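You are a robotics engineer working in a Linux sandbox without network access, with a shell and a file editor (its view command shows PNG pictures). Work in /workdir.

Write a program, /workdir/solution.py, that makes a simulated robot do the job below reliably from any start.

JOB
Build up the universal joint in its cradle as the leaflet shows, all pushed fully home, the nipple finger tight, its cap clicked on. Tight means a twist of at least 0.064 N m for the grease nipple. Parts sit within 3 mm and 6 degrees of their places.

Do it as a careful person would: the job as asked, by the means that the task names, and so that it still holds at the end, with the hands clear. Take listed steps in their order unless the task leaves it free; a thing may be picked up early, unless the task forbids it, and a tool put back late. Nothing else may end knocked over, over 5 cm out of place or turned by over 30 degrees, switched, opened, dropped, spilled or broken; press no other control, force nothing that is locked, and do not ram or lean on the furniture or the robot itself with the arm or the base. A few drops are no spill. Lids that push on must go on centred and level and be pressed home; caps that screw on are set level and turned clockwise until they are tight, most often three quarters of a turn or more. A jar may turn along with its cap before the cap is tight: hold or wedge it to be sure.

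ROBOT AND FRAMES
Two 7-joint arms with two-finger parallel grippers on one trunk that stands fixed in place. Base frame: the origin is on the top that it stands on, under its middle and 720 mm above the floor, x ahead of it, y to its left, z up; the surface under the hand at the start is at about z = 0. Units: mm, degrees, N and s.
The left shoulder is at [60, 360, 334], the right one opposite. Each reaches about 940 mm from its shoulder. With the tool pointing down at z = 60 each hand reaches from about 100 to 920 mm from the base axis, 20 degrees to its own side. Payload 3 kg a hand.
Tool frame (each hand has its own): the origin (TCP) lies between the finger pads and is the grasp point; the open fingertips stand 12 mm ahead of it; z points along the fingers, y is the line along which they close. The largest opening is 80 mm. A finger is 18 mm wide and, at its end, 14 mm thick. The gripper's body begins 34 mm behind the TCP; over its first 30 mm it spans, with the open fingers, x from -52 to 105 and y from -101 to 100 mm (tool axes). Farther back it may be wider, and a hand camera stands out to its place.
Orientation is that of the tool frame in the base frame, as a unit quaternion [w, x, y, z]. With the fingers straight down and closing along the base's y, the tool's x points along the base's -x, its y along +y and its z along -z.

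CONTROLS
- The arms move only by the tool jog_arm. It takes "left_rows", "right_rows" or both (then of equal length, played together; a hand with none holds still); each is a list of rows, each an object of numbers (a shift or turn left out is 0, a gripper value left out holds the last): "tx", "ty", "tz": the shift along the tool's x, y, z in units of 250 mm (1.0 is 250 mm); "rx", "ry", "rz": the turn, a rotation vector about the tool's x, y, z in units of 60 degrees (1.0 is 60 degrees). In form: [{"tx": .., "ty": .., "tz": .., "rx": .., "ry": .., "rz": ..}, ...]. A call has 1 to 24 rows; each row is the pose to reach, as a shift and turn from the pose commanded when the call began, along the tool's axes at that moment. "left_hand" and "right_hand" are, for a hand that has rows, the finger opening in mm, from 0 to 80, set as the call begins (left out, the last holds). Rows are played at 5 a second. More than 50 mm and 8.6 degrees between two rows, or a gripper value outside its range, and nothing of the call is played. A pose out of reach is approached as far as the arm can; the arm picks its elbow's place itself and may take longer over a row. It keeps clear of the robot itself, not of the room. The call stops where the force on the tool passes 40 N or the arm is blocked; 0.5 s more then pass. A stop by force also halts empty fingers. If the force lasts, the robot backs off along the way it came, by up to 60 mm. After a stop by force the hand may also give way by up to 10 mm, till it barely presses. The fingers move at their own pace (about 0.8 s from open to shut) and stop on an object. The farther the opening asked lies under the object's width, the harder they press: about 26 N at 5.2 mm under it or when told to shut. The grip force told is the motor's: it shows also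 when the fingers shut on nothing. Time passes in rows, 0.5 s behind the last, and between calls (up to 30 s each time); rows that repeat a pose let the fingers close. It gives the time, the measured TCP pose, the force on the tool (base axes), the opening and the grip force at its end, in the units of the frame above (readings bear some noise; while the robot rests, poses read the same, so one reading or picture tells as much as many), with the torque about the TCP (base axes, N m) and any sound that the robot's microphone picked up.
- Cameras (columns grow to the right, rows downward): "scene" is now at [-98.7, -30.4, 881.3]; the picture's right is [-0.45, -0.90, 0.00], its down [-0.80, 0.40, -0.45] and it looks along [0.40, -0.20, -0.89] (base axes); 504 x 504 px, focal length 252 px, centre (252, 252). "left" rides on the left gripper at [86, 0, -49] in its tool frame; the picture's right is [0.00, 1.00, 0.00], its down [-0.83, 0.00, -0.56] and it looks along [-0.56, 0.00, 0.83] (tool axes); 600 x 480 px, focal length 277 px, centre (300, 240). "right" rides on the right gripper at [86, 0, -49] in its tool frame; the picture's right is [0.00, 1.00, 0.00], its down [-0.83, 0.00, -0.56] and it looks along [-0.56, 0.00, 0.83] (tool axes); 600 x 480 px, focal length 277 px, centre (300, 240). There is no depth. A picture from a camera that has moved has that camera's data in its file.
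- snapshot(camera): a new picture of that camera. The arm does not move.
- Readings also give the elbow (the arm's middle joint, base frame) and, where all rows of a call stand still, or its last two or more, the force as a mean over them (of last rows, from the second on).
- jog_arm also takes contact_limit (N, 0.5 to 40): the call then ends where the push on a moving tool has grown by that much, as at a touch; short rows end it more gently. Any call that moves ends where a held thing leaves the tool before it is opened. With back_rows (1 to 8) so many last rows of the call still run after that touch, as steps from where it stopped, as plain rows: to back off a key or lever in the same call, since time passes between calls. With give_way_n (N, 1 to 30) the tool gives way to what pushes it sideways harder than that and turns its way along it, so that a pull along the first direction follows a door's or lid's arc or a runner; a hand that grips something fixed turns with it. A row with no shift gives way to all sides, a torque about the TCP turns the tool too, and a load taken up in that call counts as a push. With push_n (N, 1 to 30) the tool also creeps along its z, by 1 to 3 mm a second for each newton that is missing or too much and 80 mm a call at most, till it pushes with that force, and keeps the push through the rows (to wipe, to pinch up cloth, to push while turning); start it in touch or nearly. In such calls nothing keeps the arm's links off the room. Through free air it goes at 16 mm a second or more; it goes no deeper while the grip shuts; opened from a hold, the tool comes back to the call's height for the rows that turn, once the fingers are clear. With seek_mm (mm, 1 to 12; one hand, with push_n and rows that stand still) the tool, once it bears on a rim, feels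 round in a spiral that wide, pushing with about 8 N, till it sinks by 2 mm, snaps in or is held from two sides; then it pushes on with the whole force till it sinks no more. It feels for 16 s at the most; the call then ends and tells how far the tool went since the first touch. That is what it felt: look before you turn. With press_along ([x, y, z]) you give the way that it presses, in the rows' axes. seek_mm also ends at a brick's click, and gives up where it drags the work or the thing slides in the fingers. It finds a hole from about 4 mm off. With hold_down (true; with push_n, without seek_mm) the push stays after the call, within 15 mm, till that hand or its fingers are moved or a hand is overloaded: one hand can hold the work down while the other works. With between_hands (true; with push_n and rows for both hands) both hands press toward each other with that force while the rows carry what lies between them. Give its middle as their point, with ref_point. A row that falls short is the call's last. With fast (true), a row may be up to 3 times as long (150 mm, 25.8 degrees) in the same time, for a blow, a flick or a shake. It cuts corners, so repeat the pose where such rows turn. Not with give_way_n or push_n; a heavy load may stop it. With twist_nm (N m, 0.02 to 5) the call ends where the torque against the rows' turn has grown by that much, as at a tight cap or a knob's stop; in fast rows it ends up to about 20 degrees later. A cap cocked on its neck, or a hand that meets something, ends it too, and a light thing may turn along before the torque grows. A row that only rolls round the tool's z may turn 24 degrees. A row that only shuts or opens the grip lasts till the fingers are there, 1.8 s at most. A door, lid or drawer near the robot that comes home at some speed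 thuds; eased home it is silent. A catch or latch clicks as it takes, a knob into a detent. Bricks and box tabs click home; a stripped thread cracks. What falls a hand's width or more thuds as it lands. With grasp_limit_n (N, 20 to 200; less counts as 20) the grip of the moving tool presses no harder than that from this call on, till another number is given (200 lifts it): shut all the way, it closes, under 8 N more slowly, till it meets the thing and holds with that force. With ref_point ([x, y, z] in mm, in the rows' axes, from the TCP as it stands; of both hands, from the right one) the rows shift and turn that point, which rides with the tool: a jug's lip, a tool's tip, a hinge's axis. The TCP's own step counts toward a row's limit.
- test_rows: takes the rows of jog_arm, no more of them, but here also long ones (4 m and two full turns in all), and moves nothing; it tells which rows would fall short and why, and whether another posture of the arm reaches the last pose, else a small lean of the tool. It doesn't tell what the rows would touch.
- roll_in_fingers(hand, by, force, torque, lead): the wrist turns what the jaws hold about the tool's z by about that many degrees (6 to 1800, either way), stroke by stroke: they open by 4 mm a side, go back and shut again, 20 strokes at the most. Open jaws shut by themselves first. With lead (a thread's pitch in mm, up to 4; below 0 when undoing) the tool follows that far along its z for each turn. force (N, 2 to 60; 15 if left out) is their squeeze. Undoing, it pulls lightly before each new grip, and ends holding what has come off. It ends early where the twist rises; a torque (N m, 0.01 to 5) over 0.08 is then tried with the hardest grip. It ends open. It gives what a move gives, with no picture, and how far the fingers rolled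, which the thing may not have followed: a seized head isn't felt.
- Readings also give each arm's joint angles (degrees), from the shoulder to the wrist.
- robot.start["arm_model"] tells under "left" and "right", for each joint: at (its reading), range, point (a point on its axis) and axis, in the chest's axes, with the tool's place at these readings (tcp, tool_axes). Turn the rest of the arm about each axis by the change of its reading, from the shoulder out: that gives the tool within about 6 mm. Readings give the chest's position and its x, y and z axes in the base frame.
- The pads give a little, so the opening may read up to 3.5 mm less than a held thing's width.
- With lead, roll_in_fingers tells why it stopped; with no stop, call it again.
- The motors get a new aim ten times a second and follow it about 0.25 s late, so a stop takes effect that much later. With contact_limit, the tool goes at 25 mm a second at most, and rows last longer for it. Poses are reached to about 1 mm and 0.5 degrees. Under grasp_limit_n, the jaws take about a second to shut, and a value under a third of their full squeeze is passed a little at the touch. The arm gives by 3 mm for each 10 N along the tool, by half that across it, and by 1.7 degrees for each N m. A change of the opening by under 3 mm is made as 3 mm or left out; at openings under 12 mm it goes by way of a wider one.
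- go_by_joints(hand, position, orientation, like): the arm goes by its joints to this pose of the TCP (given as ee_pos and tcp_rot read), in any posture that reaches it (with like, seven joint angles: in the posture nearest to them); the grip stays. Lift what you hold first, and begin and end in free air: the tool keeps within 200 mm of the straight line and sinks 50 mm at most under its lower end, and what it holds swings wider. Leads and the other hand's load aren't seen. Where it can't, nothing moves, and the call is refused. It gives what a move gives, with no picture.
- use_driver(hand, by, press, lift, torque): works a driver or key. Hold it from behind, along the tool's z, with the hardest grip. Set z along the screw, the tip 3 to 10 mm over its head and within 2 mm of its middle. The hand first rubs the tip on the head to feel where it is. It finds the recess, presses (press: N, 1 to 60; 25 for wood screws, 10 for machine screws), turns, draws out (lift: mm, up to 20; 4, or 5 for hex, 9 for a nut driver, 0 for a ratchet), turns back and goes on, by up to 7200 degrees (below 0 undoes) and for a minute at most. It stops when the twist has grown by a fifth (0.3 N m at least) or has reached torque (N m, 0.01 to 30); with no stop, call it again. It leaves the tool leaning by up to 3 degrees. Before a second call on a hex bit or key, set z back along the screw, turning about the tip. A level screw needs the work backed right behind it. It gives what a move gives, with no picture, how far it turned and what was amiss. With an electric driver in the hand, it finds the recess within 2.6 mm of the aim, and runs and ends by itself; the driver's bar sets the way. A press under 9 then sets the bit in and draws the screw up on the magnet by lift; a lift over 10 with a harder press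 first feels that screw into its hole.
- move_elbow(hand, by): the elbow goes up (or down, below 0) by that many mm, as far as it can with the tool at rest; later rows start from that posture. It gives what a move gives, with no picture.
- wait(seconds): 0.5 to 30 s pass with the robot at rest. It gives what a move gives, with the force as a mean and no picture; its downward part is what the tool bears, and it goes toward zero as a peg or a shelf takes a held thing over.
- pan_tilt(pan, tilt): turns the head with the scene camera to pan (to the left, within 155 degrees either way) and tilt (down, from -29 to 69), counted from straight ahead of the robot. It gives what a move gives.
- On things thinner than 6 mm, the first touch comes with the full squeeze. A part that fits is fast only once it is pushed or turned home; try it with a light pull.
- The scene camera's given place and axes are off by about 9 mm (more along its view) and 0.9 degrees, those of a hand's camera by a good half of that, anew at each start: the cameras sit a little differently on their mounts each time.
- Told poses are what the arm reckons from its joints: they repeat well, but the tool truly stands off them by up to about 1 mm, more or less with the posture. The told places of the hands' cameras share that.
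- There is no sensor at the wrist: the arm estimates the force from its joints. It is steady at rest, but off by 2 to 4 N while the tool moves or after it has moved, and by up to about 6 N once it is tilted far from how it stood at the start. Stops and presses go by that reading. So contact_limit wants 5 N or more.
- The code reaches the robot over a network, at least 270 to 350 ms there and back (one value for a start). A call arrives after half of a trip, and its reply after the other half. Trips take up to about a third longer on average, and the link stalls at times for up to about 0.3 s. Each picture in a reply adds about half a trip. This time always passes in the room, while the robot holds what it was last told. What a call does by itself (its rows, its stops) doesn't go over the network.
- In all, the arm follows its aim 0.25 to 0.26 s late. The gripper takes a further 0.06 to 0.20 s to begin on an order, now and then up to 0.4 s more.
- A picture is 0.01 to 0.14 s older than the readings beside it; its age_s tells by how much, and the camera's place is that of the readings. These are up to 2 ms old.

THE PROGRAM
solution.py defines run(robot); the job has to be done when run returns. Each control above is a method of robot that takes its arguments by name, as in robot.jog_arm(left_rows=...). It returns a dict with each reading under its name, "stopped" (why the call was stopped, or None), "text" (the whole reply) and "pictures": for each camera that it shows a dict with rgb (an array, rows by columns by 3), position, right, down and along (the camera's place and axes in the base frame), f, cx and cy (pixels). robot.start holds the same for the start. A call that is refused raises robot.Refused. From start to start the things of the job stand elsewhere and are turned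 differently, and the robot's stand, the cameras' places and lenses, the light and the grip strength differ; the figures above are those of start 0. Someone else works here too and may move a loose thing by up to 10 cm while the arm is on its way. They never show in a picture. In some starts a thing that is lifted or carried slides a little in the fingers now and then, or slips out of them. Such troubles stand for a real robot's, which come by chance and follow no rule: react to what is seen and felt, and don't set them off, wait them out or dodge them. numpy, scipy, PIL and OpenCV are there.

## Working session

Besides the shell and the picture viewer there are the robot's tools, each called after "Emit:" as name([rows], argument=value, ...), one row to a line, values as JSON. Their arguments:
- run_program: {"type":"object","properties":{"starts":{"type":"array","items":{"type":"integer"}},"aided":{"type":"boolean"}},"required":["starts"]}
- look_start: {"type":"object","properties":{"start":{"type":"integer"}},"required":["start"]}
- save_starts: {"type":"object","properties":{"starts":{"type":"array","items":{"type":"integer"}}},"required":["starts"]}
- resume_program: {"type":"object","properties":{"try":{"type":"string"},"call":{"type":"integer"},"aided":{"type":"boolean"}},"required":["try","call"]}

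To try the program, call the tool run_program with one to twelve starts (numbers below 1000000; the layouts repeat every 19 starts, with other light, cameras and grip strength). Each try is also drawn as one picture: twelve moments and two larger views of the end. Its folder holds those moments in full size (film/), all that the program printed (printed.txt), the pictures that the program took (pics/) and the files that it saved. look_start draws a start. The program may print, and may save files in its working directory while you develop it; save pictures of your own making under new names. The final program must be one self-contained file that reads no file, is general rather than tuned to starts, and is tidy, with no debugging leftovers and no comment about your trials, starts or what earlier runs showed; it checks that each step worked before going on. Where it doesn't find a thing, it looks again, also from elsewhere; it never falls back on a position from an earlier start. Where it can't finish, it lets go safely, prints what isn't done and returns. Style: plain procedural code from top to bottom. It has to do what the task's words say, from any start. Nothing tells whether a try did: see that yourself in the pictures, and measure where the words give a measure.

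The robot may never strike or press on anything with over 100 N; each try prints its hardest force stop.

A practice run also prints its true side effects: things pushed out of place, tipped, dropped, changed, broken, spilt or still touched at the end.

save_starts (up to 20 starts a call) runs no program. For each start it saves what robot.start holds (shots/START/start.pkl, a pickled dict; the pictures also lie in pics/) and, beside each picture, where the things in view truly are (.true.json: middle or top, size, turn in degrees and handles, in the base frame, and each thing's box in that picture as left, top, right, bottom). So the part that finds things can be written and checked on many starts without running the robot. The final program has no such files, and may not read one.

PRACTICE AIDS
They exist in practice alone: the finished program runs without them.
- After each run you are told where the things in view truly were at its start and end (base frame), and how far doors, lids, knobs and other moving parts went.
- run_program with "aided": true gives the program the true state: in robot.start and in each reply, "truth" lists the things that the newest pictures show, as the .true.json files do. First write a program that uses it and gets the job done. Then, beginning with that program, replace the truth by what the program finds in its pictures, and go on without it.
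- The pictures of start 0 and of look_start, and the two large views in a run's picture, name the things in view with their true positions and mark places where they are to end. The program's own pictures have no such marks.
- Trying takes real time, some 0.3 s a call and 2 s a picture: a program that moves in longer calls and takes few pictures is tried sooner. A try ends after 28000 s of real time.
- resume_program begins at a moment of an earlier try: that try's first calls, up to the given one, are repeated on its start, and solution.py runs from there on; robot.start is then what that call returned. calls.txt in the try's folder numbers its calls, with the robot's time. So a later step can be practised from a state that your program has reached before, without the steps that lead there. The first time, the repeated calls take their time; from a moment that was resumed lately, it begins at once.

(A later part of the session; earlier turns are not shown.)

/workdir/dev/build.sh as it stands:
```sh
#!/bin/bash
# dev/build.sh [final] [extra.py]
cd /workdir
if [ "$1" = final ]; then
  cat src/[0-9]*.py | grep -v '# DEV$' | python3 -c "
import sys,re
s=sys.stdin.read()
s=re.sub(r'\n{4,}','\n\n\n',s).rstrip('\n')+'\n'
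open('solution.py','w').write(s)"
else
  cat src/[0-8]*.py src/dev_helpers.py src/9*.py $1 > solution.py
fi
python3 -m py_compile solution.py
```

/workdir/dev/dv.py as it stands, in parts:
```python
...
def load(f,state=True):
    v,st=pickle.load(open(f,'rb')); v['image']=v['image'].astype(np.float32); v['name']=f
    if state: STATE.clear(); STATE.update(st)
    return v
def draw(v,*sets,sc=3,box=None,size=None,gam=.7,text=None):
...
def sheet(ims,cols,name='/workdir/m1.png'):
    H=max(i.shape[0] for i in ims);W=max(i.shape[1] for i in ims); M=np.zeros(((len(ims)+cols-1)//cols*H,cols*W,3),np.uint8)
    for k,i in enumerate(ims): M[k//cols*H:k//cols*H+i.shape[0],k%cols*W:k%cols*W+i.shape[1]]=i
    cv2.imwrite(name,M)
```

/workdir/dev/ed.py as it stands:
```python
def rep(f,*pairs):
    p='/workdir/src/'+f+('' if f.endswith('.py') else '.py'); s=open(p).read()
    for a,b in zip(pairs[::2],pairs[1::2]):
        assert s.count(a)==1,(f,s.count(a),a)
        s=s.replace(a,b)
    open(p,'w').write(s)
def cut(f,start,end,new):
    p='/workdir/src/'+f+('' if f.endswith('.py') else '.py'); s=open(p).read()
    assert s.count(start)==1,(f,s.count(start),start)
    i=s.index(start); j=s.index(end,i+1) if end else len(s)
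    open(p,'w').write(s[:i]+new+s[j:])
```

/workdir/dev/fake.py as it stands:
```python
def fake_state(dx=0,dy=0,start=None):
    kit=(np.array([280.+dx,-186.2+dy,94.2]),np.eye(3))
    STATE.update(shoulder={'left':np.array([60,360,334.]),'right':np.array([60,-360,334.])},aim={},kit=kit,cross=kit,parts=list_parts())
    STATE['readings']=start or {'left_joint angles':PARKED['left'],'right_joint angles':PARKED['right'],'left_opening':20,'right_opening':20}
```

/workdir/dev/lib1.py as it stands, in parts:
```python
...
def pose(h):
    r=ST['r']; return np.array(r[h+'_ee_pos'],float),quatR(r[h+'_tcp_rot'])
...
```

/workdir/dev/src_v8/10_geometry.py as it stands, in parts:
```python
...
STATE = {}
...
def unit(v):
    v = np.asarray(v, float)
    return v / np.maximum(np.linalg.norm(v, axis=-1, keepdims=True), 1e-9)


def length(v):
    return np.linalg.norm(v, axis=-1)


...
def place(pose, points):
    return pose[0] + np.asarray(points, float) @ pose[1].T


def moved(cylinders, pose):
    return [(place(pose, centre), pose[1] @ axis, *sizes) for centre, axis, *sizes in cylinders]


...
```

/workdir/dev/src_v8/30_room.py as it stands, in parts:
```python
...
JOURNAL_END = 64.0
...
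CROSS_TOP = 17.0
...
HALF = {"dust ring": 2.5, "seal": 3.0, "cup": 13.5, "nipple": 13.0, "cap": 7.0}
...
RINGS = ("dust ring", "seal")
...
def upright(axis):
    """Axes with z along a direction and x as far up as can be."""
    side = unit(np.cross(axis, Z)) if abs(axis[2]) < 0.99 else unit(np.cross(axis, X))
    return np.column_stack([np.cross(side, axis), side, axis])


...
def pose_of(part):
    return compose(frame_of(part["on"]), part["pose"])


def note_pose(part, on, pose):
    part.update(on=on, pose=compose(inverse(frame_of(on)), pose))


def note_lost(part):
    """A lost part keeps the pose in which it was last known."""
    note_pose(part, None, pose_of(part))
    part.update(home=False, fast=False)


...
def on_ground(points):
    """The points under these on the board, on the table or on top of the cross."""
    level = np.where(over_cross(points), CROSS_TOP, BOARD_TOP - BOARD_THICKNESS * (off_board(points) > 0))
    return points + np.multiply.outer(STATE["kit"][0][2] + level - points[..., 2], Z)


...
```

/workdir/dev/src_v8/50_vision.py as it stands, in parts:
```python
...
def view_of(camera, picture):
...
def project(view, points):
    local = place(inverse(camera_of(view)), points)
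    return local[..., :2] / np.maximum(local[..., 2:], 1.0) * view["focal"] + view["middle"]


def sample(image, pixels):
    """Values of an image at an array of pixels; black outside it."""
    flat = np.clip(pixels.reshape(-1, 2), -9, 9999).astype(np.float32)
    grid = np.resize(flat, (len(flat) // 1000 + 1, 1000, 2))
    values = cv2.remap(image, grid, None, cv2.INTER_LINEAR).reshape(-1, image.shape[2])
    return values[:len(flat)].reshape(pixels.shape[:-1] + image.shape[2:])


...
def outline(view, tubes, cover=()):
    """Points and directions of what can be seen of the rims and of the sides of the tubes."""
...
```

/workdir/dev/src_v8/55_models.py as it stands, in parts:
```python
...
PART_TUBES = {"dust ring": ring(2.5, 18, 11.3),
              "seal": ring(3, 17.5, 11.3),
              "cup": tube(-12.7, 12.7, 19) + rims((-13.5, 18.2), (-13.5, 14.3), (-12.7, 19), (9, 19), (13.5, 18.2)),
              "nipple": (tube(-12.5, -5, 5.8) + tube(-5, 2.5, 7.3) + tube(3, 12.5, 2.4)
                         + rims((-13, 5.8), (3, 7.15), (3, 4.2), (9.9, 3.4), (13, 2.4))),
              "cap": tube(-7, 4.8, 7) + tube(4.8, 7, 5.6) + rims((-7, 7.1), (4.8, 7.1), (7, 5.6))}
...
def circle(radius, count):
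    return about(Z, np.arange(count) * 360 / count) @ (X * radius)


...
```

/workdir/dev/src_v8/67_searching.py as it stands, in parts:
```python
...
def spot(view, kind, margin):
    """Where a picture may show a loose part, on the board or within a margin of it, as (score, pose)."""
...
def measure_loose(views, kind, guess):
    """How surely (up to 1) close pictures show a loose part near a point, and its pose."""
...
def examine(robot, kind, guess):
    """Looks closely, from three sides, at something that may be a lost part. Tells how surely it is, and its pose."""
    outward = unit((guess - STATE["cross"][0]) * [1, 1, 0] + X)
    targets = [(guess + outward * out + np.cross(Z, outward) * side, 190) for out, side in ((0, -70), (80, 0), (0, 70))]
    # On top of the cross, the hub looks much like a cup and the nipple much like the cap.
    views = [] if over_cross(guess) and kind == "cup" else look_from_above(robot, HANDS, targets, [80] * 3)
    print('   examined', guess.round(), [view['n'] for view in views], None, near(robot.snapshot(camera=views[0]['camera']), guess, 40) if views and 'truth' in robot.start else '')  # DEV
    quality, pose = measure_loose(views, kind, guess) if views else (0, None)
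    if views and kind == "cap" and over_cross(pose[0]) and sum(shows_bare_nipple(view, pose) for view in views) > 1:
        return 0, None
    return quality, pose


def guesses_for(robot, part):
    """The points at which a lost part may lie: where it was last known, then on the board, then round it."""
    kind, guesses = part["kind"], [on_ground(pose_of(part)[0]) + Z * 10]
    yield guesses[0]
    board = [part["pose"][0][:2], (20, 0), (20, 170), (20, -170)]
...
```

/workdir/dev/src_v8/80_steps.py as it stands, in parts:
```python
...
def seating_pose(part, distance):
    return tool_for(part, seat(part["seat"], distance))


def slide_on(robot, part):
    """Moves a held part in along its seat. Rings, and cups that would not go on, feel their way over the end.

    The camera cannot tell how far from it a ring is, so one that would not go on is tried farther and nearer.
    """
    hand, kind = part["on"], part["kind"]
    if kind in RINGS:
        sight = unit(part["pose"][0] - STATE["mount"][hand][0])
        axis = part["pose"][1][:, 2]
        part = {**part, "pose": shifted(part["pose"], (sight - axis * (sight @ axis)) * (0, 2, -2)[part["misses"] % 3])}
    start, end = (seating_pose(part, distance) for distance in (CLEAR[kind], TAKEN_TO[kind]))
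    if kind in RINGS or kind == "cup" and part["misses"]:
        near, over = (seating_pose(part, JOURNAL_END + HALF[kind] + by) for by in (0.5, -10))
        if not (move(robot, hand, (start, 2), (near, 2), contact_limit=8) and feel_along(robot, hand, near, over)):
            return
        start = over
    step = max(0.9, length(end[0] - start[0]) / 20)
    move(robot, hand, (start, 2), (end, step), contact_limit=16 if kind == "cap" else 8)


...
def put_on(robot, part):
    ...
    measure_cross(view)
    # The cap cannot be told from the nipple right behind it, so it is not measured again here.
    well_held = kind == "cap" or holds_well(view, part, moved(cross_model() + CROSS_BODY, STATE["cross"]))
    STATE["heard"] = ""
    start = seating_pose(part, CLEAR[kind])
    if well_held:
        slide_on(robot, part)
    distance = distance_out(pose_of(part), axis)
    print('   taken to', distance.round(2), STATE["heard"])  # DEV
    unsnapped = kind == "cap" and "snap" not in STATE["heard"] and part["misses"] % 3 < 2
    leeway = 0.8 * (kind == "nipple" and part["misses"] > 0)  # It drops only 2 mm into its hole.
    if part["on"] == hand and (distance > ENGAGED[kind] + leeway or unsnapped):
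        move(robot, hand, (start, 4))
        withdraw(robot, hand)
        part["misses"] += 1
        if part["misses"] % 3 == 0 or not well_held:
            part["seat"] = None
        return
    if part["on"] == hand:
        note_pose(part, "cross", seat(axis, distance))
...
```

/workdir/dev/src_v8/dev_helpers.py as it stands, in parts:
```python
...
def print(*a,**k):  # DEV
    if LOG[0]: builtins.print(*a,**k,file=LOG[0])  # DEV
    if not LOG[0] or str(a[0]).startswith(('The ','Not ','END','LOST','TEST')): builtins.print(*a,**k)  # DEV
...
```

```bash
cd /workdir; cat > dev/e.py <<'EOF'
exec(open('/workdir/dev/ed.py').read())
rep('80_steps', '''    leeway = 0.8 * (kind == "nipple" and part["misses"] > 0)  # It drops only 2 mm into its hole.
''', '''    # The nipple drops only 2 mm into its hole, which is hard to tell. Once it has felt for the hole, it is let go.
    leeway = 2.5 * (kind == "nipple" and part["misses"] > 0)
''')
rep('80_steps', '''Rings, and cups that would not go on, feel their way over the end.''',
 '''Rings, and cups or nipples that would not go on, feel their way.''')
rep('80_steps', '''    if kind in RINGS or kind == "cup" and part["misses"]:
        near, over = (seating_pose(part, JOURNAL_END + HALF[kind] + by) for by in (0.5, -10))
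''', '''    if kind in RINGS or kind != "cap" and part["misses"]:
        touch, span = (CROSS_TOP, (2, -4.5)) if kind == "nipple" else (JOURNAL_END, (0.5, -10))
        near, over = (seating_pose(part, touch + HALF[kind] + by) for by in span)
''')
rep('67_searching', '''        return 0, None
    return quality, pose
''', '''        return 0, None
    if kind == "nipple" and quality > 0.45:
        likeness, cap_pose = measure_loose(views, "cap", pose[0])
        if likeness > quality + 0.05 and length(cap_pose[0] - pose[0]) < 10:
            note_pose(STATE["parts"][-1], "kit", cap_pose)
            return 0, None
    return quality, pose
''')
rep('80_steps', '''    print('   taken to', distance.round(2), STATE["heard"])  # DEV
''', '''    print('   taken to', distance.round(2), STATE["heard"])  # DEV
    if kind == "nipple" and 'truth' in robot.start: print('   TRUE', pose_of(part)[0].round(1), STATE["cross"][0].round(1), near(robot.snapshot(camera=hand), pose_of(part)[0], 32))  # DEV
''')
EOF
python3 dev/e.py && dev/build.sh
```

```text
(no output)
```

Emit:
run_program(starts=[4013,4015,4021], aided=true)

```text
start 4013: the program ran to its end; ended at 1049 s after 467 calls; force stops 0; side effects: none; picture: runs/047_start4013/film.png
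truly, at the start (base frame, mm): rubber seal middle [205.0, -107.0, 33.0], turned -90.0 degrees; needle cup middle [215.0, -485.0, 34.0], turned -90.0 degrees; dust ring middle [263.0, -187.0, 33.0], turned -90.0 degrees; rubber seal middle [263.0, -107.0, 33.0], turned -90.0 degrees; needle cup middle [215.0, -565.0, 34.0], turned -90.0 degrees; dust ring middle [321.0, -187.0, 33.0], turned -90.0 degrees; rubber seal middle [321.0, -107.0, 33.0], turned -90.0 degrees; needle cup middle [300.0, -485.0, 34.0], turned -90.0 degrees; dust ring middle [379.0, -187.0, 33.0], turned -90.0 degrees; rubber seal middle [379.0, -107.0, 33.0], turned -90.0 degrees; needle cup middle [300.0, -565.0, 34.0], turned -90.0 degrees; grease nipple middle [385.0, -486.0, 33.0], turned -90.0 degrees; lorry joint cross middle [280.0, -336.0, 94.0], turned -90.0 degrees; new filter element middle [370.0, 16.0, 50.0], turned -90.0 degrees; wing nut middle [300.0, 191.0, 157.0], turned -90.0 degrees; joint board middle [300.0, -336.0, 50.0], turned -90.0 degrees
truly, at the end (base frame, mm): dust ring middle [319.0, -282.0, 94.0], turned -2.0 degrees; rubber seal middle [356.0, -317.0, 94.0], turned -92.0 degrees; needle cup middle [262.0, -313.0, 94.0], turned 88.0 degrees; dust ring middle [351.0, -317.0, 94.0], turned -92.0 degrees; rubber seal middle [319.0, -276.0, 94.0], turned -2.0 degrees; needle cup middle [373.0, -317.0, 94.0], turned -92.0 degrees; dust ring middle [316.0, -349.0, 94.0], turned 178.0 degrees; rubber seal middle [316.0, -354.0, 94.0], turned 178.0 degrees; needle cup middle [319.0, -260.0, 94.0], turned -2.0 degrees; dust ring middle [284.0, -314.0, 94.0], turned 88.0 degrees; rubber seal middle [278.0, -314.0, 94.0], turned 88.0 degrees; needle cup middle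 [315.0, -371.0, 94.0], turned 178.0 degrees; grease nipple middle [317.0, -315.0, 117.0], turned 89.0 degrees; dust cap middle [317.0, -315.0, 127.0], turned 64.0 degrees; ball stud middle [544.0, 462.0, 16.0], turned to -0.0 degrees (shut 0.0, open 22.0); ball joint middle [580.0, 447.0, 14.0], turned 122.0 degrees
truly, parts that move: ball stud turns from 0 (shut) to 22 (open) degrees: -0 at the start, -0 to -0 on the way, -0 at the end
The universal joint is built up.
END 1048.7 calls 467

start 4015: the program ran to its end; ended at 924 s after 389 calls; force stops 0; side effects: none; picture: runs/047_start4015/film.png
truly, at the start (base frame, mm): dust ring middle [255.0, -87.0, 33.0], turned -90.0 degrees; needle cup middle [265.0, -385.0, 34.0], turned -90.0 degrees; dust ring middle [313.0, -87.0, 33.0], turned -90.0 degrees; rubber seal middle [313.0, -7.0, 33.0], turned -90.0 degrees; needle cup middle [265.0, -465.0, 34.0], turned -90.0 degrees; dust ring middle [371.0, -87.0, 33.0], turned -90.0 degrees; rubber seal middle [371.0, -7.0, 33.0], turned -90.0 degrees; needle cup middle [350.0, -385.0, 34.0], turned -90.0 degrees; dust ring middle [429.0, -87.0, 33.0], turned -90.0 degrees; rubber seal middle [429.0, -8.0, 33.0], turned -90.0 degrees; needle cup middle [350.0, -465.0, 34.0], turned -90.0 degrees; grease nipple middle [435.0, -386.0, 33.0], turned -90.0 degrees; dust cap middle [309.0, -311.0, 22.0], turned 125.0 degrees; lorry joint cross middle [330.0, -236.0, 94.0], turned -90.0 degrees; new filter element middle [420.0, 116.0, 50.0], turned -90.0 degrees; pebble middle [655.0, -16.0, 4.0], turned -71.0 degrees
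truly, at the end (base frame, mm): dust ring middle [330.0, -203.0, 94.0], turned -1.0 degrees; rubber seal middle [330.0, -197.0, 94.0], turned -1.0 degrees; needle cup middle [273.0, -236.0, 94.0], turned 89.0 degrees; dust ring middle [363.0, -237.0, 94.0], turned -91.0 degrees; rubber seal middle [290.0, -236.0, 94.0], turned 89.0 degrees; needle cup middle [330.0, -181.0, 94.0], turned -1.0 degrees; dust ring middle [329.0, -270.0, 94.0], turned 179.0 degrees; rubber seal middle [369.0, -237.0, 94.0], turned -91.0 degrees; needle cup middle [385.0, -237.0, 94.0], turned -91.0 degrees; dust ring middle [295.0, -236.0, 94.0], turned 89.0 degrees; rubber seal middle [329.0, -275.0, 94.0], turned 179.0 degrees; needle cup middle [329.0, -292.0, 94.0], turned 179.0 degrees; grease nipple middle [330.0, -236.0, 117.0], turned 152.0 degrees; dust cap middle [330.0, -236.0, 127.0], turned -114.0 degrees; wing nut middle [350.0, 291.0, 157.0], turned -90.0 degrees; copper washer middle [350.0, 291.0, 143.0], turned -90.0 degrees
The universal joint is built up.
END 924.3 calls 389

start 4021: the program ran to its end; ended at 911 s after 403 calls; force stops 0; side effects: none; picture: runs/047_start4021/film.png
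truly, at the start (base frame, mm): 
truly, at the end (base frame, mm): dust ring middle [331.0, -152.0, 94.0], turned -1.0 degrees; rubber seal middle [369.0, -187.0, 94.0], turned -91.0 degrees; needle cup middle [274.0, -185.0, 94.0], turned 89.0 degrees; dust ring middle [329.0, -220.0, 94.0], turned 178.0 degrees; rubber seal middle [331.0, -147.0, 94.0], turned -1.0 degrees; needle cup middle [386.0, -187.0, 94.0], turned -91.0 degrees; dust ring middle [363.0, -187.0, 94.0], turned -91.0 degrees; rubber seal middle [329.0, -225.0, 94.0], turned 178.0 degrees; needle cup middle [329.0, -242.0, 94.0], turned 178.0 degrees; dust ring middle [296.0, -185.0, 94.0], turned 89.0 degrees; rubber seal middle [291.0, -185.0, 94.0], turned 89.0 degrees; needle cup middle [331.0, -130.0, 94.0], turned -1.0 degrees; grease nipple middle [330.0, -186.0, 117.0], turned -180.0 degrees; dust cap middle [330.0, -186.0, 127.0], turned 104.0 degrees; wing nut middle [350.0, 341.0, 157.0], turned -90.0 degrees; copper washer middle [350.0, 341.0, 143.0], turned -90.0 degrees
The universal joint is built up.
END 910.6 calls 403
```

```bash
cd /workdir; cat dev/dv.py; cat runs/046_start4015/pics/182_left.json; for s in 4013 4015 4021; do grep -a -A16 "^STEP nipple" runs/047_start$s/log.txt | grep -a "taken to\|TRUE\|held v\|cross v\|seated\|stopped in" | cut -c1-200| head -24; echo; done
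```

```text
import sys,pickle,glob,time,os
for f in sorted(glob.glob('/workdir/src/[0-8]*.py'))+['/workdir/src/dev_helpers.py','/workdir/dev/fake.py']: exec(compile(open(f).read(),f,'exec'))
np.set_printoptions(precision=3,suppress=True,linewidth=200)
def old_view(f,h):
    p,r,t=pickle.load(open(f,'rb')); STATE['readings']=r; v=view_of(h,p); v['name']=f; return v
def start_offsets(s):
    st=pickle.load(open(f'/workdir/shots/{s}/start.pkl','rb')); STATE['readings']=st
    STATE['told offset']={h:compose(told_camera(st['pictures'][h]),inverse(NOMINAL_MOUNT))[0]-reading(h,'ee_pos') for h in HANDS}
    STATE['mount']={h:NOMINAL_MOUNT for h in HANDS};STATE['mount']['scene']=(np.zeros(3),np.eye(3)); return st
def load(f,state=True):
    v,st=pickle.load(open(f,'rb')); v['image']=v['image'].astype(np.float32); v['name']=f
    if state: STATE.clear(); STATE.update(st)
    return v
def draw(v,*sets,sc=3,box=None,size=None,gam=.7,text=None):
    im=(255*(np.clip(v['image'],0,255)[:,:,::-1]/255.)**gam).astype(np.uint8)
    U=[project(v,P) for P in sets if len(P)]
    if box is None and size and U:
        c=(U[0].min(0)+U[0].max(0))/2; r=max((U[0].max(0)-U[0].min(0)).max()/2*1.25,25); box=[c[0]-r,c[1]-r,c[0]+r,c[1]+r]
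    if box is None: box=[0,0,600,480]
    if size: sc=size/(box[2]-box[0])
    M=np.array([[sc,0,-box[0]*sc],[0,sc,-box[1]*sc]]); im=cv2.warpAffine(im,M,(round((box[2]-box[0])*sc),round((box[3]-box[1])*sc)),flags=cv2.INTER_CUBIC)
    for u,c in zip(U,((0,255,0),(255,0,255),(255,255,0))):
        for x,y in (u-box[:2])*sc: cv2.circle(im,(int(x*8),int(y*8)),7,c,-1,cv2.LINE_AA,3)
    cv2.putText(im,text or os.path.basename(v.get('name',''))[:-4],(3,12),0,.45,(0,255,255),1)
    return im
def sheet(ims,cols,name='/workdir/m1.png'):
    H=max(i.shape[0] for i in ims);W=max(i.shape[1] for i in ims); M=np.zeros(((len(ims)+cols-1)//cols*H,cols*W,3),np.uint8)
    for k,i in enumerate(ims): M[k//cols*H:k//cols*H+i.shape[0],k%cols*W:k%cols*W+i.shape[1]]=i
    cv2.imwrite(name,M)
{"position": [407.7, -105.6, 224.2], "right": [-0.0007, -1.0, -0.0022], "down": [-1.0, 0.0007, -0.0002], "along": [0.0002, 0.0022, -1.0], "f": 277.1, "cx": 300.0, "cy": 240.0, "age_s": 0.121}   held v85 nipple [ 0.18 -0.05 -0.  ] [ 0.  -0.1  0. ]  0.86
   cross v85 [ 317.4  -314.23   92.54] [ 0.02 -0.03 -0.56] 0.86
   cross v86 [ 317.38 -314.46   92.98] [ 0.04 -0.11 -0.57] 0.87
   held v86 nipple [ 0.02 -0.02 -0.01] [ 0.1 -0.1  0.1]  0.86
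   jog r 789.3 [317.3, -314.9, 133.2] e [-0.2, -0.5, 3.7, 0.2] F [-1.8, 0.8, 4.7] op 14.0 35.2 J [32, 3, -25, 150, 6, 72, 2]   stopped in row 11 (right hand): the force on the tool changed by as mu
   taken to 29.22 
   TRUE [ 317.1 -314.9  122.2] [ 317.4 -314.5   93. ] [('grease nipple', [318.0, -315.0, 122.0], -61.0, 0), ('lorry joint cross', [318.0, -315.0, 94.0], -91.0, 0)]
   held v87 nipple [0.13 0.09 0.91] [0.1 0.3 0.1]  0.84
   cross v87 [ 317.47 -314.28   92.65] [ 0.04 -0.02 -0.66] 0.87
   cross v88 [ 317.47 -314.4    92.73] [ 0.05 -0.05 -0.67] 0.86
   held v88 nipple [-0.67  0.02  0.34] [0.  0.1 0. ]  0.75
   jog r 807.3 [317.9, -315.0, 135.8] e [0.0, -0.2, 5.3, 0.3] F [-3.2, 0.7, 8.3] op 13.6 34.5 J [47, -1, -49, 155, 20, 69, 13]   stopped in row 15 (right hand): the force on the tool changed by as mu
   taken to 30.8 
   TRUE [ 317.4 -314.6  123.5] [ 317.5 -314.4   92.7] [('grease nipple', [318.0, -315.0, 122.0], -90.0, 0), ('lorry joint cross', [318.0, -315.0, 94.0], -91.0, 0)]
   cross v89 [ 317.59 -314.15   92.58] [ 0.02  0.02 -0.62] 0.88
   seated v89 nipple [0. 0. 1.] 30.39 tilt 0.5      support 0.95 contrast 0.79
   cross v90 [ 317.4  -315.06   92.85] [ 0.04  0.02 -0.82] 0.88
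   seated v90 nipple [0. 0. 1.] 28.84 tilt 0.0      support 0.91 contrast 0.88
   cross v92 [ 317.05 -315.3    92.82] [ 0.    0.01 -2.12] 0.88
   seated v92 nipple [0. 0. 1.] 24.09 tilt 0.1      support 0.82 contrast 0.91

   held v77 nipple [-0.37 -0.    0.14] [0.  0.3 0. ]  0.8
   cross v77 [ 329.38 -236.22   93.78] [-0.    0.    1.17] 0.82
   cross v78 [ 330.14 -236.14   93.57] [ 0.02 -0.09  1.06] 0.79
   held v78 nipple [ 0.11 -0.03 -0.02] [0.1 0.4 0.1]  0.78
   jog r 704.4 [330.4, -235.8, 132.9] e [0.3, 0.4, 2.2, 0.3] F [1.9, -0.9, -0.5] op 14.2 23.8 J [19, -3, 7, 154, -2, 58, -4]   stopped in row 12 (right hand): the force on the tool changed by as mu
   taken to 27.74 
   TRUE [ 330.4 -235.7  121.3] [ 330.1 -236.1   93.6] [('grease nipple', [330.0, -236.0, 122.0], -28.0, 0), ('lorry joint cross', [330.0, -236.0, 94.0], -89.0, 0)]
   cross v79 [ 329.6  -235.82   93.72] [ 0.   -0.02  1.08] 0.85
   seated v79 nipple [0. 0. 1.] 29.69 tilt 0.2      support 0.91 contrast 0.99
   cross v80 [ 329.7  -236.25   93.25] [-0.03  0.    1.06] 0.8
   seated v80 nipple [0. 0. 1.] 28.31 tilt 0.2      support 0.88 contrast 0.91
   cross v82 [ 329.66 -236.53   93.16] [-0.06  0.15 -0.64] 0.84
   seated v82 nipple [0. 0. 1.] 23.77 tilt 0.5      support 0.78 contrast 0.79

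   held v79 nipple [-0.18 -0.09  0.19] [-0.1  0.2 -0.1]  0.8
   cross v79 [ 329.53 -185.7    92.63] [ 0.03 -0.07 -0.24] 0.83
   cross v80 [ 329.65 -185.63   92.78] [ 0.04 -0.04 -0.22] 0.86
   held v80 nipple [ 0.05 -0.01 -0.04] [-0.   0.2 -0. ]  0.83
   jog r 689.2 [329.5, -185.8, 133.4] e [-0.2, -0.2, 3.7, 0.3] F [0.7, -2.7, 3.1] op 14.1 44.5 J [18, -1, 9, 152, 16, 57, 15]   stopped in row 9 (right hand): the force on the tool changed by as muc
   taken to 29.25 
   TRUE [ 329.4 -185.9  122. ] [ 329.7 -185.6   92.8] [('grease nipple', [330.0, -186.0, 122.0], -60.0, 0), ('lorry joint cross', [330.0, -186.0, 94.0], -90.0, 0)]
   held v81 nipple [-0.4   0.02  0.23] [-0.  -0.1 -0. ]  0.77
   cross v81 [ 329.45 -185.7    92.74] [ 0.05 -0.01 -0.23] 0.79
   cross v82 [ 329.3  -185.74   92.78] [ 0.05 -0.05 -0.28] 0.75
   held v82 nipple [-0.01 -0.01  0.14] [-0.1  0.5 -0. ]  0.76
   jog r 705.9 [329.5, -186.1, 133.3] e [0.4, -0.2, 3.1, 0.3] F [-0.2, 0.2, 1.5] op 14.1 43.5 J [23, -1, 15, 152, -12, 57, -13]   stopped in row 10 (right hand): the force on the tool changed by as mu
   taken to 28.63 
   TRUE [ 329.6 -185.9  121.4] [ 329.3 -185.7   92.8] [('grease nipple', [330.0, -186.0, 122.0], 0.0, 0), ('lorry joint cross', [330.0, -186.0, 94.0], -90.0, 0)]
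   cross v83 [ 329.1  -185.45   92.44] [ 0.01 -0.02 -0.06] 0.83
   seated v83 nipple [0. 0. 1.] 27.87 tilt 0.1      support 0.77 contrast 0.99
   cross v84 [ 328.88 -186.33   92.38] [-0.    0.02 -0.18] 0.8
   seated v84 nipple [0. 0. 1.] 28.22 tilt 0.6      support 0.88 contrast 0.98
   cross v86 [ 328.43 -186.18   92.77] [-0.01  0.03 -1.49] 0.83
   seated v86 nipple [0. 0. 1.] 23.8 tilt 0.2      support 0.88 contrast 0.86
```

```bash
cd /workdir; grep -an "^STEP\|resting v" runs/047_start4015/log.txt | sed -n 16,22p | cut -c1-150; grep -an "^STEP nipple\|resting v.*nipple" runs/047_start4021/log.txt | cut -c1-150
cat > dev/fin.py <<'EOF'
exec(open('/workdir/dev/dv.py').read())
import json,builtins
def shown(*a,**k): pass
def pic_view(run,name,opening=80):
    p=json.load(open(f'/workdir/runs/{run}/pics/{name}.json')); p['rgb']=cv2.imread(f'/workdir/runs/{run}/pics/{name}.png')[:,:,::-1]
    h=name.split('_')[1]; STATE['readings'][h+'_opening']=opening
    v=view_of(h,p); v['name']=name+'.png'; return v
EOF
```

```text
166:STEP dust ring [-0. -1. -0.] [-0. -1. -0.] cross 246.6 calls 122
192:STEP seal [-1. -0. -0.] None kit 269.1 calls 133
196:   resting v34 seal [313.67  -8.26  32.02] [ 0.77 -2.42 -0.32] [ 1.   -0.02  0.02]      support 0.80 contrast 0.69
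200:STEP seal [-1. -0. -0.] [-1. -0. -0.] left 286.6 calls 139
216:STEP seal [-1. -0. -0.] [-1. -0. -0.] cross 309.9 calls 150
227:STEP seal [0. 1. 0.] None kit 327.9 calls 158
232:   resting v40 seal [255.58  -8.04  32.06] [-0.2  -1.98 -0.32] [ 1.   -0.03  0.01]      support 0.64 contrast 0.67
476:STEP nipple [0. 0. 1.] None kit 659.0 calls 325
480:   resting v78 nipple [ 434.21 -335.94   33.13] [-0.7  -0.83  0.03] [-0.  0.  1.]      support 0.87 contrast 0.99
484:STEP nipple [0. 0. 1.] [0. 0. 1.] right 676.7 calls 331
498:STEP nipple [0. 0. 1.] [0. 0. 1.] right 692.8 calls 341
513:STEP nipple [0. 0. 1.] [0. 0. 1.] cross 709.2 calls 351
```

```bash
cd /workdir; cat > dev/t_4015.py <<'EOF'
exec(open('/workdir/dev/fin.py').read())
load('/workdir/runs/047_start4015/v034.pkl')
seals=[p for p in STATE['parts'] if p['kind']=='seal']
for p in seals: builtins.print(pose_of(p)[0].round(), p['goal'])
lost=min(seals,key=lambda p: abs(pose_of(p)[0][0]-371)); guess=on_ground(pose_of(lost)[0])+Z*10; note_lost(lost)
R='046_start4015'; ims=[]
for names in (['191_left'],['195_left'],['200_left'],['209_right']):
    v=pic_view(R,names[0]); f=spot(v,'seal',20); builtins.print(names,[(round(float(s),2),p[0].round()) for s,p in spot.last[:4]])
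for names,g in ((['182_left','184_left','186_left'],guess),(['182_left','184_left','186_left'],(330,-80,22)),(['214_right','216_right','219_right'],(330,-80,22)),(['223_right','225_right','228_right'],(330,-80,22)),(['260_right','262_right','264_right'],(330,-80,22))):
    vs=[pic_view(R,n) for n in names]
    q,pose=measure_loose(vs,'seal',np.array(g,float))
    ims+=[draw(v,outline(v,moved(PART_TUBES['seal'],pose))[0],size=260) for v in vs]
sheet(ims,6)
EOF
python3 dev/t_4015.py
```

```text
[429.  -6.  32.] [-0. -1. -0.]
[371.  -6.  32.] [1. 0. 0.]
[313.  -6.  32.] [-1. -0. -0.]
[255.  -6.  32.] [0. 1. 0.]
['191_left'] [(0.54, array([328., -77.,  18.])), (0.49, array([370.,  47.,  17.])), (0.07, array([424., -85.,  32.])), (0.07, array([332., -77.,  26.]))]
['195_left'] [(0.82, array([330., -79.,  26.])), (0.68, array([332., -79.,  26.])), (0.22, array([316., -97.,  32.])), (0.18, array([ 421., -367.,   32.]))]
['200_left'] [(0.47, array([330., -79.,  26.])), (0.24, array([262., -87.,  32.])), (0.12, array([328., -73.,  18.])), (0.12, array([332., -79.,  26.]))]
['209_right'] [(0.13, array([ 213., -469.,   17.])), (0.05, array([372., -87.,  32.])), (-0.18, array([ 427., -389.,   18.])), (-0.19, array([ 181., -499.,   17.]))]
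   loose seal 0.33 [0.24, 0.25, 0.33] [367.9 -11.3  32.8] [ 0.89 -0.01  0.46] [0.37 0.49 0.95] [-0.    0.05  0.12]
   loose seal 0.59 [0.57, 0.59, 0.53] [329.8 -77.5  23. ] [0.47 0.02 0.88] [0.81 0.75 0.76] [0.34 0.4  0.43]
   loose seal 0.59 [0.59, 0.59, 0.56] [329.1 -77.   23.8] [0.47 0.   0.88] [0.84 0.76 0.78] [0.49 0.39 0.35]
   loose seal 0.61 [0.61, 0.61, 0.56] [328.7 -76.9  23.9] [0.43 0.01 0.9 ] [0.77 0.77 0.71] [0.47 0.49 0.43]
   loose seal 0.61 [0.6, 0.6, 0.61] [328.8 -77.2  20.9] [ 0.27 -0.01  0.96] [0.69 0.66 0.76] [0.29 0.56 0.51]
```

View /workdir/m1.png

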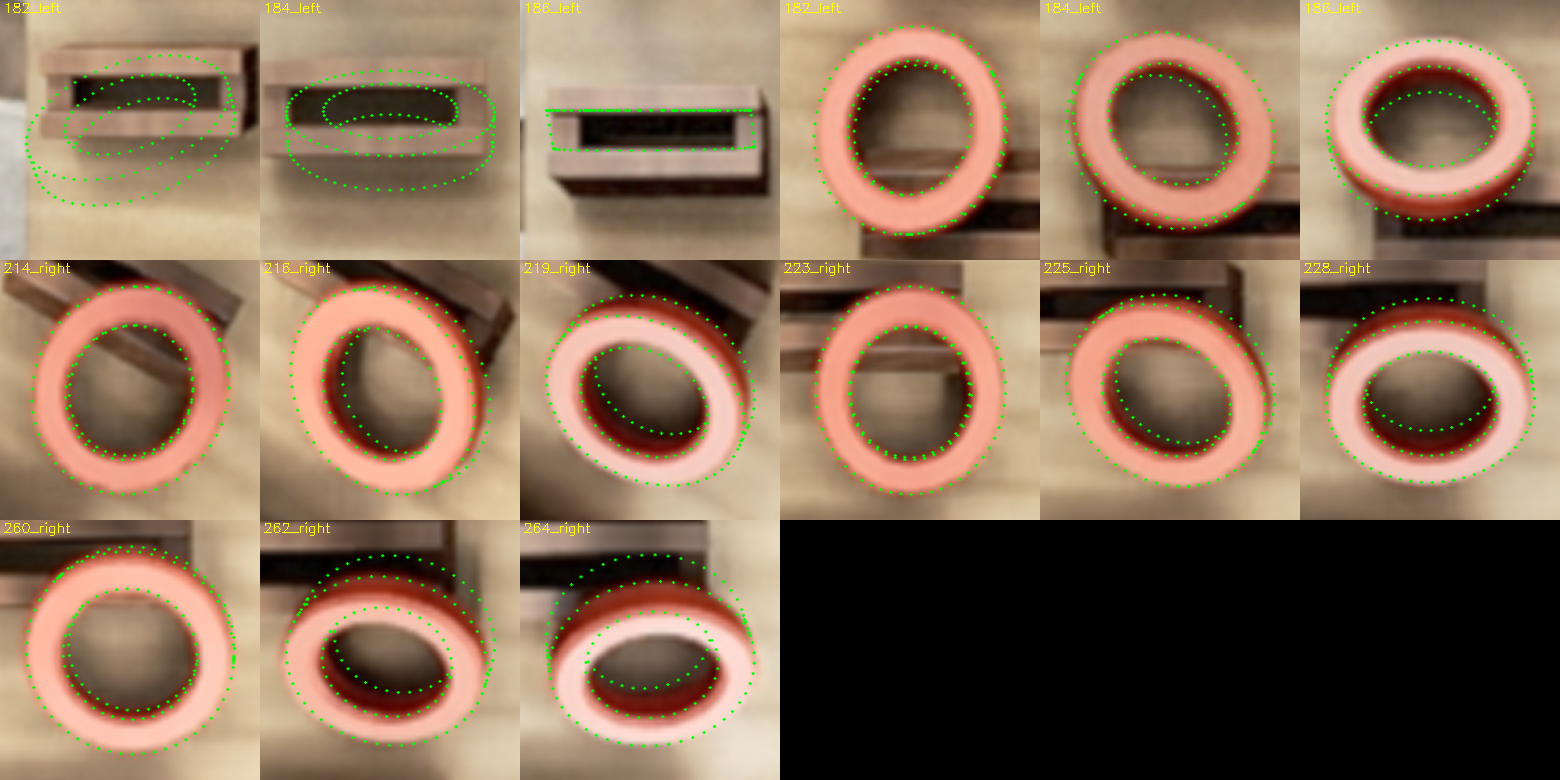

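```bash
cd /workdir; cat > dev/t_4015b.py <<'EOF'
exec(open('/workdir/dev/fin.py').read())
load('/workdir/runs/047_start4015/v034.pkl')
R='046_start4015'
pose=(np.array([329.1,-77.,23.8]),upright(unit([0.47,0,0.88])))
for n in ['182_left','184_left','186_left','214_right','219_right','228_right','264_right']:
    v=pic_view(R,n)
    f=lambda P: np.median(sample(v['image'],project(v,P)),axis=0).round()
    builtins.print(n,'seal',f(place(pose,circle(14.4,20)+Z*3)),'board',f(np.array([370,-150,15])+circle(20,20)),'holder',f(np.array([[376,-87,25.],[366,-87,25],[376,-80,25.],[366,-80,25]])))
EOF
python3 dev/t_4015b.py; (python3 dev/t_loose.py seal pos | cut -c1-130) ; cat src/65_measuring.py
```

```text
182_left seal [243. 148. 121.] board [179. 150. 109.] holder [139.  98.  76.]
184_left seal [219. 131. 106.] board [167. 143. 109.] holder [126.  87.  66.]
186_left seal [236. 173. 153.] board [182. 159. 122.] holder [166. 133. 112.]
214_right seal [239. 136. 109.] board [182. 156. 115.] holder [129.  90.  68.]
219_right seal [243. 183. 167.] board [186. 162. 121.] holder [159. 128. 110.]
228_right seal [234. 178. 162.] board [177. 152. 114.] holder [154. 125. 107.]
264_right seal [250. 201. 188.] board [193. 168. 129.] holder [200. 181. 168.]
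026_start19 seal [23, 24] q 0.88 err 0.9 ang 0 tilt 0 7.9s  [0.79 0.81] [0.95 0.97] 0.88, 0.88, 0.85] 
026_start19 seal [37, 38] q 0.83 err 1.0 ang 0 tilt 0 7.9s  [0.73 0.72] [0.89 0.98] 0.81, 0.83, 0.76] 
026_start19 seal [51, 52] q 0.86 err 0.9 ang 0 tilt 0 8.6s  [0.78 0.76] [0.93 0.97] 0.86, 0.86, 0.83] 
026_start19 seal [65, 66] q 0.84 err 1.0 ang 8 tilt 0 8.7s  [0.73 0.81] [0.87 0.97] 0.84, 0.84, 0.83] 
026_start19 seal [79, 80] q 0.91 err 1.5 ang 0 tilt 0 7.9s  [0.8  0.86] [0.98 0.99] 0.9, 0.91, 0.89] 
026_start19 seal [93, 94] q 0.87 err 1.9 ang 0 tilt 0 8.8s  [0.78 0.8 ] [0.95 0.97] 0.86, 0.87, 0.87] 
026_start19 seal [107, 108] q 0.81 err 0.7 ang 0 tilt 0 8.3s  [0.7  0.73] [0.87 0.96] 0.81, 0.81, 0.81] 
029_start19 seal [3, 4] q 0.86 err 2.0 ang 0 tilt 0 8.2s  [0.77 0.72] [0.99 0.97] 0.86, 0.81, 0.82] 
029_start19 seal [7, 8] q 0.87 err 1.2 ang 0 tilt 0 7.7s  [0.81 0.73] [0.94 0.99] 0.86, 0.87, 0.78] 
032_start19 seal [6, 7] q 0.92 err 1.8 ang 0 tilt 0 7.3s  [0.96 0.79] [0.96 0.95] 0.91, 0.92, 0.9] 
033_start19 seal [25, 26] q 0.86 err 1.1 ang 1 rev tilt 90 7.3s  [0.83 0.69] [0.98 0.94] 0.86, 0.86, 0.62] 
033_start20 seal [23, 24] q 0.72 err 2.0 ang 17 tilt 12 7.8s  [0.56 0.68] [0.79 0.85] 0.72, 0.72, 0.7] 
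033_start22 seal [23, 24] q 0.82 err 0.4 ang 1 rev tilt 90 7.5s  [0.65 0.8 ] [0.94 0.92] 0.82, 0.82, 0.58] 
035_start19 seal [95, 96, 97] q 0.84 err 1.3 ang 7 tilt 106 12.4s  [0.78 0.8  0.76] [0.93 0.91 0.79] 0.84, 0.83, 0.84] 
035_start19 seal [104, 105, 106] q 0.86 err 0.9 ang 0 rev tilt 90 12.0s  [0.83 0.97 0.8 ] [0.9  0.85 0.71] 0.86, 0.86, 0.63] 
035_start19 seal [114, 115, 116] q 0.80 err 0.4 ang 0 tilt 90 11.5s  [0.75 0.79 0.73] [0.85 0.88 0.81] 0.8, 0.79, 0.61] 
035_start19 seal [128, 129, 130] q 0.81 err 2.2 ang 0 rev tilt 90 11.5s  [0.66 0.68 0.75] [0.93 0.9  0.95] 0.81, 0.81, 0.54] 
035_start19 seal [168, 169, 170] q 0.82 err 1.1 ang 0 rev tilt 90 11.7s  [0.63 0.74 0.69] [0.89 0.95 0.99] 0.82, 0.81, 0.48] 
035_start19 seal [173, 174, 175] q 0.82 err 1.0 ang 1 tilt 90 13.7s  [0.82 0.69 0.67] [0.92 0.91 0.8 ] 0.8, 0.82, 0.61] 
035_start20 seal [48, 49, 50] q 0.79 err 0.7 ang 2 rev tilt 92 12.2s  [0.8  0.85 0.69] [0.72 0.79 0.8 ] 0.79, 0.78, 0.54] 
035_start20 seal [82, 83, 84] q 0.79 err 0.6 ang 2 rev tilt 92 11.5s  [0.74 0.99 0.72] [0.71 0.76 0.82] 0.79, 0.79, 0.63] 
035_start20 seal [85, 86, 87] q 0.80 err 0.8 ang 2 tilt 92 12.2s  [0.76 0.98 0.69] [0.74 0.81 0.79] 0.79, 0.8, 0.62] 
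035_start20 seal [88, 89, 90] q 0.80 err 0.6 ang 2 tilt 92 14.0s  [0.77 0.74 0.85] [0.72 0.82 0.81] 0.8, 0.76, 0.57] 
035_start20 seal [91, 92, 93] q 0.82 err 1.0 ang 2 tilt 92 14.3s  [0.8  1.   0.66] [0.72 0.81 0.87] 0.82, 0.81, 0.55] 
035_start20 seal [102, 103, 104] q 0.82 err 0.9 ang 0 rev tilt 90 12.3s  [0.71 0.78 0.64] [0.93 0.78 0.93] 0.82, 0.81, 0.5] 
035_start25 seal [59, 60, 61] q 0.63 err 4.7 ang 12 rev tilt 180 12.8s  [0.49 0.75 0.34] [0.74 0.94 0.71] 0.63, 0.52, 0.48] 
035_start25 seal [62, 63, 64] q 0.85 err 0.6 ang 0 rev tilt 180 12.6s  [0.85 0.77 0.69] [0.93 0.98 0.91] 0.85, 0.84, 0.74] 
035_start25 seal [69, 70, 71] q 0.87 err 1.4 ang 0 rev tilt 180 12.1s  [0.89 0.88 0.72] [0.91 0.95 0.86] 0.87, 0.87, 0.75] 
035_start25 seal [74, 75, 76] q 0.89 err 1.2 ang 0 rev tilt 180 13.1s  [0.88 0.83 0.78] [0.92 0.94 0.94] 0.89, 0.88, 0.68] 
035_start25 seal [79, 80, 81] q 0.81 err 1.1 ang 0 tilt 90 12.9s  [0.78 0.94 0.72] [0.83 0.81 0.75] 0.81, 0.81, 0.6] 
035_start25 seal [119, 120, 121] q 0.86 err 1.7 ang 1 tilt 90 11.8s  [0.93 0.96 0.69] [0.87 0.86 0.71] 0.86, 0.86, 0.57] 
035_start25 seal [122, 123, 124] q 0.82 err 1.4 ang 0 tilt 90 11.8s  [0.74 0.9  0.72] [0.84 0.85 0.72] 0.82, 0.8, 0.59] 
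035_start25 seal [133, 134, 135] q 0.86 err 1.5 ang 0 tilt 0 13.0s  [0.79 0.88 0.75] [0.91 0.87 0.94] 0.86, 0.84, 0.74] 
035_start25 seal [141, 142, 143] q 0.85 err 1.2 ang 0 tilt 0 13.3s  [0.86 0.88 0.78] [0.92 0.86 0.85] 0.85, 0.85, 0.8] 
035_start25 seal [146, 147, 148] q 0.74 err 1.2 ang 0 rev tilt 90 12.5s  [0.73 0.71 0.56] [0.81 0.83 0.8 ] 0.74, 0.73, 0.59] 
035_start25 seal [156, 157, 158] q 0.79 err 1.4 ang 1 tilt 90 11.8s  [0.74 0.88 0.71] [0.82 0.79 0.76] 0.79, 0.79, 0.54] 
035_start25 seal [165, 166, 167] q 0.81 err 2.0 ang 0 tilt 90 12.2s  [0.68 0.94 0.74] [0.88 0.78 0.83] 0.81, 0.81, 0.59] 
035_start30 seal [39, 40, 41] q 0.86 err 1.0 ang 1 rev tilt 90 11.8s  [0.76 0.64 0.86] [0.9  0.96 0.96] 0.85, 0.86, 0.49] 
035_start30 seal [44, 45, 46] q 0.80 err 1.5 ang 1 rev tilt 90 13.9s  [0.72 0.85 0.77] [0.82 0.83 0.75] 0.8, 0.78, 0.55] 
035_start30 seal [54, 55, 56] q 0.78 err 0.9 ang 0 rev tilt 90 12.3s  [0.75 0.84 0.66] [0.83 0.81 0.75] 0.78, 0.71, 0.52] 
035_start30 seal [57, 58, 59] q 0.78 err 0.8 ang 1 tilt 90 11.7s  [0.75 0.74 0.69] [0.78 0.85 0.82] 0.78, 0.76, 0.59] 
035_start30 seal [73, 74, 75] q 0.81 err 2.1 ang 1 tilt 90 12.7s  [0.86 0.79 0.73] [0.8  0.84 0.83] 0.81, 0.8, 0.6] 

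# ---------------------------------------------------------------- measuring close up

def measure_cross(view):
    """Corrects the pose of the cross, and of the kit with it. Tells whether the cross was seen."""
    tubes, cover, before = cross_model(), cross_cover(), STATE["cross"]
    level = np.r_[before[0][:2], STATE["kit"][0][2]], about(Z, turn_vector(before[1])[2])
    pose = search_pose([view], tubes, [level], grid((5, 5, 1), 1), cover)[0]
    pose = fit_pose([view], tubes, pose, (3, 3, 0.5, 0.1, 0.1, 2), cover, (4, 2.5, 2, 1.5))
    share = support(view, moved(tubes, pose), cover)
    print(f'   cross v{view.get("n")}', pose[0].round(2), turn_vector(pose[1]).round(2), round(share, 2))  # DEV
    shown(view, moved(tubes, pose), cover)  # DEV
    if share > 0.4:
        STATE["kit"], STATE["cross"] = shifted(STATE["kit"], (pose[0] - before[0]) * [1, 1, 0]), pose
    return share > 0.4


def measure_kit(views):
    """Corrects how the board is turned, from the parts that wait in their holders, if there are any."""
    waiting = [part for part in parts_on("kit") if HOLDERS[part["kind"]]]
    if waiting:
        tubes, cover = moved(tubes_of(waiting), inverse(STATE["kit"])) + CRADLE_TUBES, known_tubes(waiting)
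        turned = [spun(STATE["kit"], yaw) for yaw in sorted(np.arange(-6, 6.1, 0.5), key=abs)]
        pose = search_pose(views[:1], tubes, turned, grid((2, 2, 0), 1), cover, reluctance=0.002)[0]
        STATE["kit"] = fit_pose(views, tubes, pose, (1, 1, 0.01, 0.01, 0.01, 0.5), cover, (2.5, 1.5))
        shown(views[0], moved(tubes, STATE["kit"]), cover)  # DEV
    print('   kit', STATE["kit"][0].round(2), turn_vector(STATE["kit"][1]).round(2), len(waiting))  # DEV


def measure_resting(view, part):
    """Corrects the pose of a part that waits to be picked up. Tells whether it is there, as far as can be seen."""
    tubes, before = PART_TUBES[part["kind"]], pose_of(part)
    cover = holder_tubes() + ([] if over_cross(before[0]) else known_tubes([part]))
    if len(outline(view, moved(tubes, before), cover)[0]) < 0.3 * len(outline(view, moved(tubes, before))[0]):
        return True
    view = deglared(view, part["kind"])
    pose = search_pose([view], tubes, [before], grid((10, 10, 0), 0.8), cover, reluctance=0.01, kind=part["kind"])[0]
    model = moved(tubes, (np.zeros(3), pose[1]))
    # The short ends of a seal that is seen edge-on count for little in the search, so they are sought farther off.
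    reaches = (7, 5, 3.5) if part["kind"] == "seal" else (2.5, 1.5)
    centre, axes = fit_pose([view], model, (pose[0], np.eye(3)), (2, 2, 0.3, 1, 1, 2), cover, reaches)
    pose = centre, axes @ pose[1]
    print(f'   resting v{view.get("n")}', part["kind"], pose[0].round(2), (pose[0] - before[0]).round(2), pose[1][:, 2].round(2), end='')  # DEV
    seen = is_seen(view, part["kind"], pose, cover, 0.4)
    if seen:
        note_pose(part, "kit", pose)
    return seen


def holder_tubes():
    return [(*cylinder, 0) for cylinder in holder_cylinders()]


def measure_held_ring(view, part):
    """A held ring is seen edge-on. Its far end stands out; its near end is only used once it is known to have slid."""
    centre, axes = part["pose"]
    model = moved(PART_TUBES[part["kind"]][:1], (np.zeros(3), axes))
    expected = compose(view["tool"], (centre, np.eye(3)))
    near_end = moved([((12, 0, -6), Y, 9, 13, 0)], view["tool"])
    shifts, shares = grid((8, 0, 9), 0.5), []
    for likely in (length(shifts) == 0, abs(shifts[:, 0]) < 1.2 + 0.35 * shifts[:, 2], length(shifts) < 9):
        pose = search_pose([view], model, [expected], shifts[likely] @ view["tool"][1].T, reluctance=0.01)[0]
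        pose = fit_pose([view], model, pose, (0.5, 0.01, 0.5, 0.01, 0.01, 0.01), near_end, (2.5, 1.5))
        end = outline(view, moved(model, pose), near_end)[0]
        inside, outside = (tint(view, "warm", end + (pose[0] - end) * by) for by in (0.05, -0.05))
        shares.append(support(view, moved(model, pose), near_end))
        print(f'   held v{view.get("n")}', part["kind"], likely.sum(), compose(inverse(expected), pose)[0].round(2), round(shares[-1], 2), np.round([inside.mean(), outside.mean()], 2))  # DEV
        if shares[-1] > 0.6 and np.median(inside - outside) > 0.04:
            shown(view, moved(model, pose))  # DEV
            part["pose"] = place(inverse(view["tool"]), pose[0]), axes
            return True
    return shares[0] > 0.35


def measure_held(view, part, cover=()):
    """Corrects the pose of a part in the fingers, where it may have slid or swung. Tells whether it was seen."""
    if is_pinch(inverse(part["pose"])):
        return measure_held_ring(view, part)
    centre, axes = part["pose"]
    model = moved(PART_TUBES[part["kind"]], (np.zeros(3), axes))
    expected = compose(view["tool"], (centre, np.eye(3)))
    tilted = [(expected[0], expected[1] @ about(Y, tilt)) for tilt in sorted(range(-20, 21, 5), key=abs)]
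    pose = search_pose([view], model, tilted, grid((8, 0, 8), 0.7) @ view["tool"][1].T, cover, reluctance=0.02)[0]
    slid = length(pose[0] - expected[0]) > 2.5 or length(turn_vector(pose[1] @ expected[1].T)) > 6
    spread = (1.5, 0.2, 1.5, 0.5, 3, 0.5) if slid else (1.5, 0.2, 0.5, 0.5, 1, 0.5)
    pose = fit_pose([view], model, pose, spread, cover, (2.5, 1.5), pose if slid else expected)
    share = support(view, moved(model, pose), cover)
    print(f'   held v{view.get("n")}', part["kind"], compose(inverse(expected), pose)[0].round(2), turn_vector(expected[1].T @ pose[1]).round(1), 'SLID' if slid else '', round(share, 2))  # DEV
    shown(view, moved(model, pose), cover)  # DEV
    if share > 0.35:
        part["pose"] = compose(inverse(view["tool"]), (pose[0], pose[1] @ axes))
    return share > 0.35


def seat(axis, distance):
    """The pose of a part that sits this far out along an axis of the cross."""
    return compose(STATE["cross"], (axis * distance, upright(axis)))


def distance_out(pose, axis):
    return place(inverse(STATE["cross"]), pose[0]) @ axis


def shows_bare_nipple(view, cap_pose):
    """Whether the nipple, which is much like the cap in colour and size, matches a picture better than the cap."""
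    tubes, cover = PART_TUBES["nipple"], moved(CROSS_TUBES + CROSS_BODY, STATE["cross"])
    pose = fit_pose([view], tubes, seat(Z, HOME["nipple"]), (0.3, 0.3, 1, 1, 1, 0.1), cover, (2.5, 1.5))
    return support(view, moved(tubes, pose), cover) > support(view, moved(PART_TUBES["cap"], cap_pose), cover)


def measure_seated(view, part, low, high, doubt=0.0):
    """Corrects how far out on its seat a part sits, between these bounds. Tells whether it was seen there."""
    kind, tubes, axis = part["kind"], PART_TUBES[part["kind"]], part["seat"]
    cover = moved(CROSS_TUBES + CROSS_BODY, STATE["cross"]) + tubes_of(others(parts_on("cross"), [part]))
    middle = seat(axis, (low + high) / 2)
    pose = search_pose([view], tubes, [middle], grid((0, 0, (high - low) / 2), 0.5) @ middle[1].T, cover, kind=kind)[0]
    pose = fit_pose([view], tubes, pose, (0.2, 0.2, 2, 1, 1, 0.1), cover, (2.5, 1.5))
    print(f'   seated v{view.get("n")}', part["kind"], axis, round(distance_out(pose, axis), 2), 'tilt', round(angle_between(pose[1][:, 2], middle[1][:, 2]), 1), end='')  # DEV
    # A cup has no colour to go by, so its outline has to be plain, or plainer than that of the bare journal.
    bare = support(view, moved(JOURNAL_TIP, seat(axis, 0)), cover)
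    least = doubt + (0.15 if kind in COLOURFUL else np.clip(bare + 0.25, 0.5, 0.62))
    seen = is_seen(view, kind, pose, cover, least) and not (kind == "cap" and shows_bare_nipple(view, pose))
    if seen:
        note_pose(part, "cross", seat(axis, distance_out(pose, axis)))
    return seen
```

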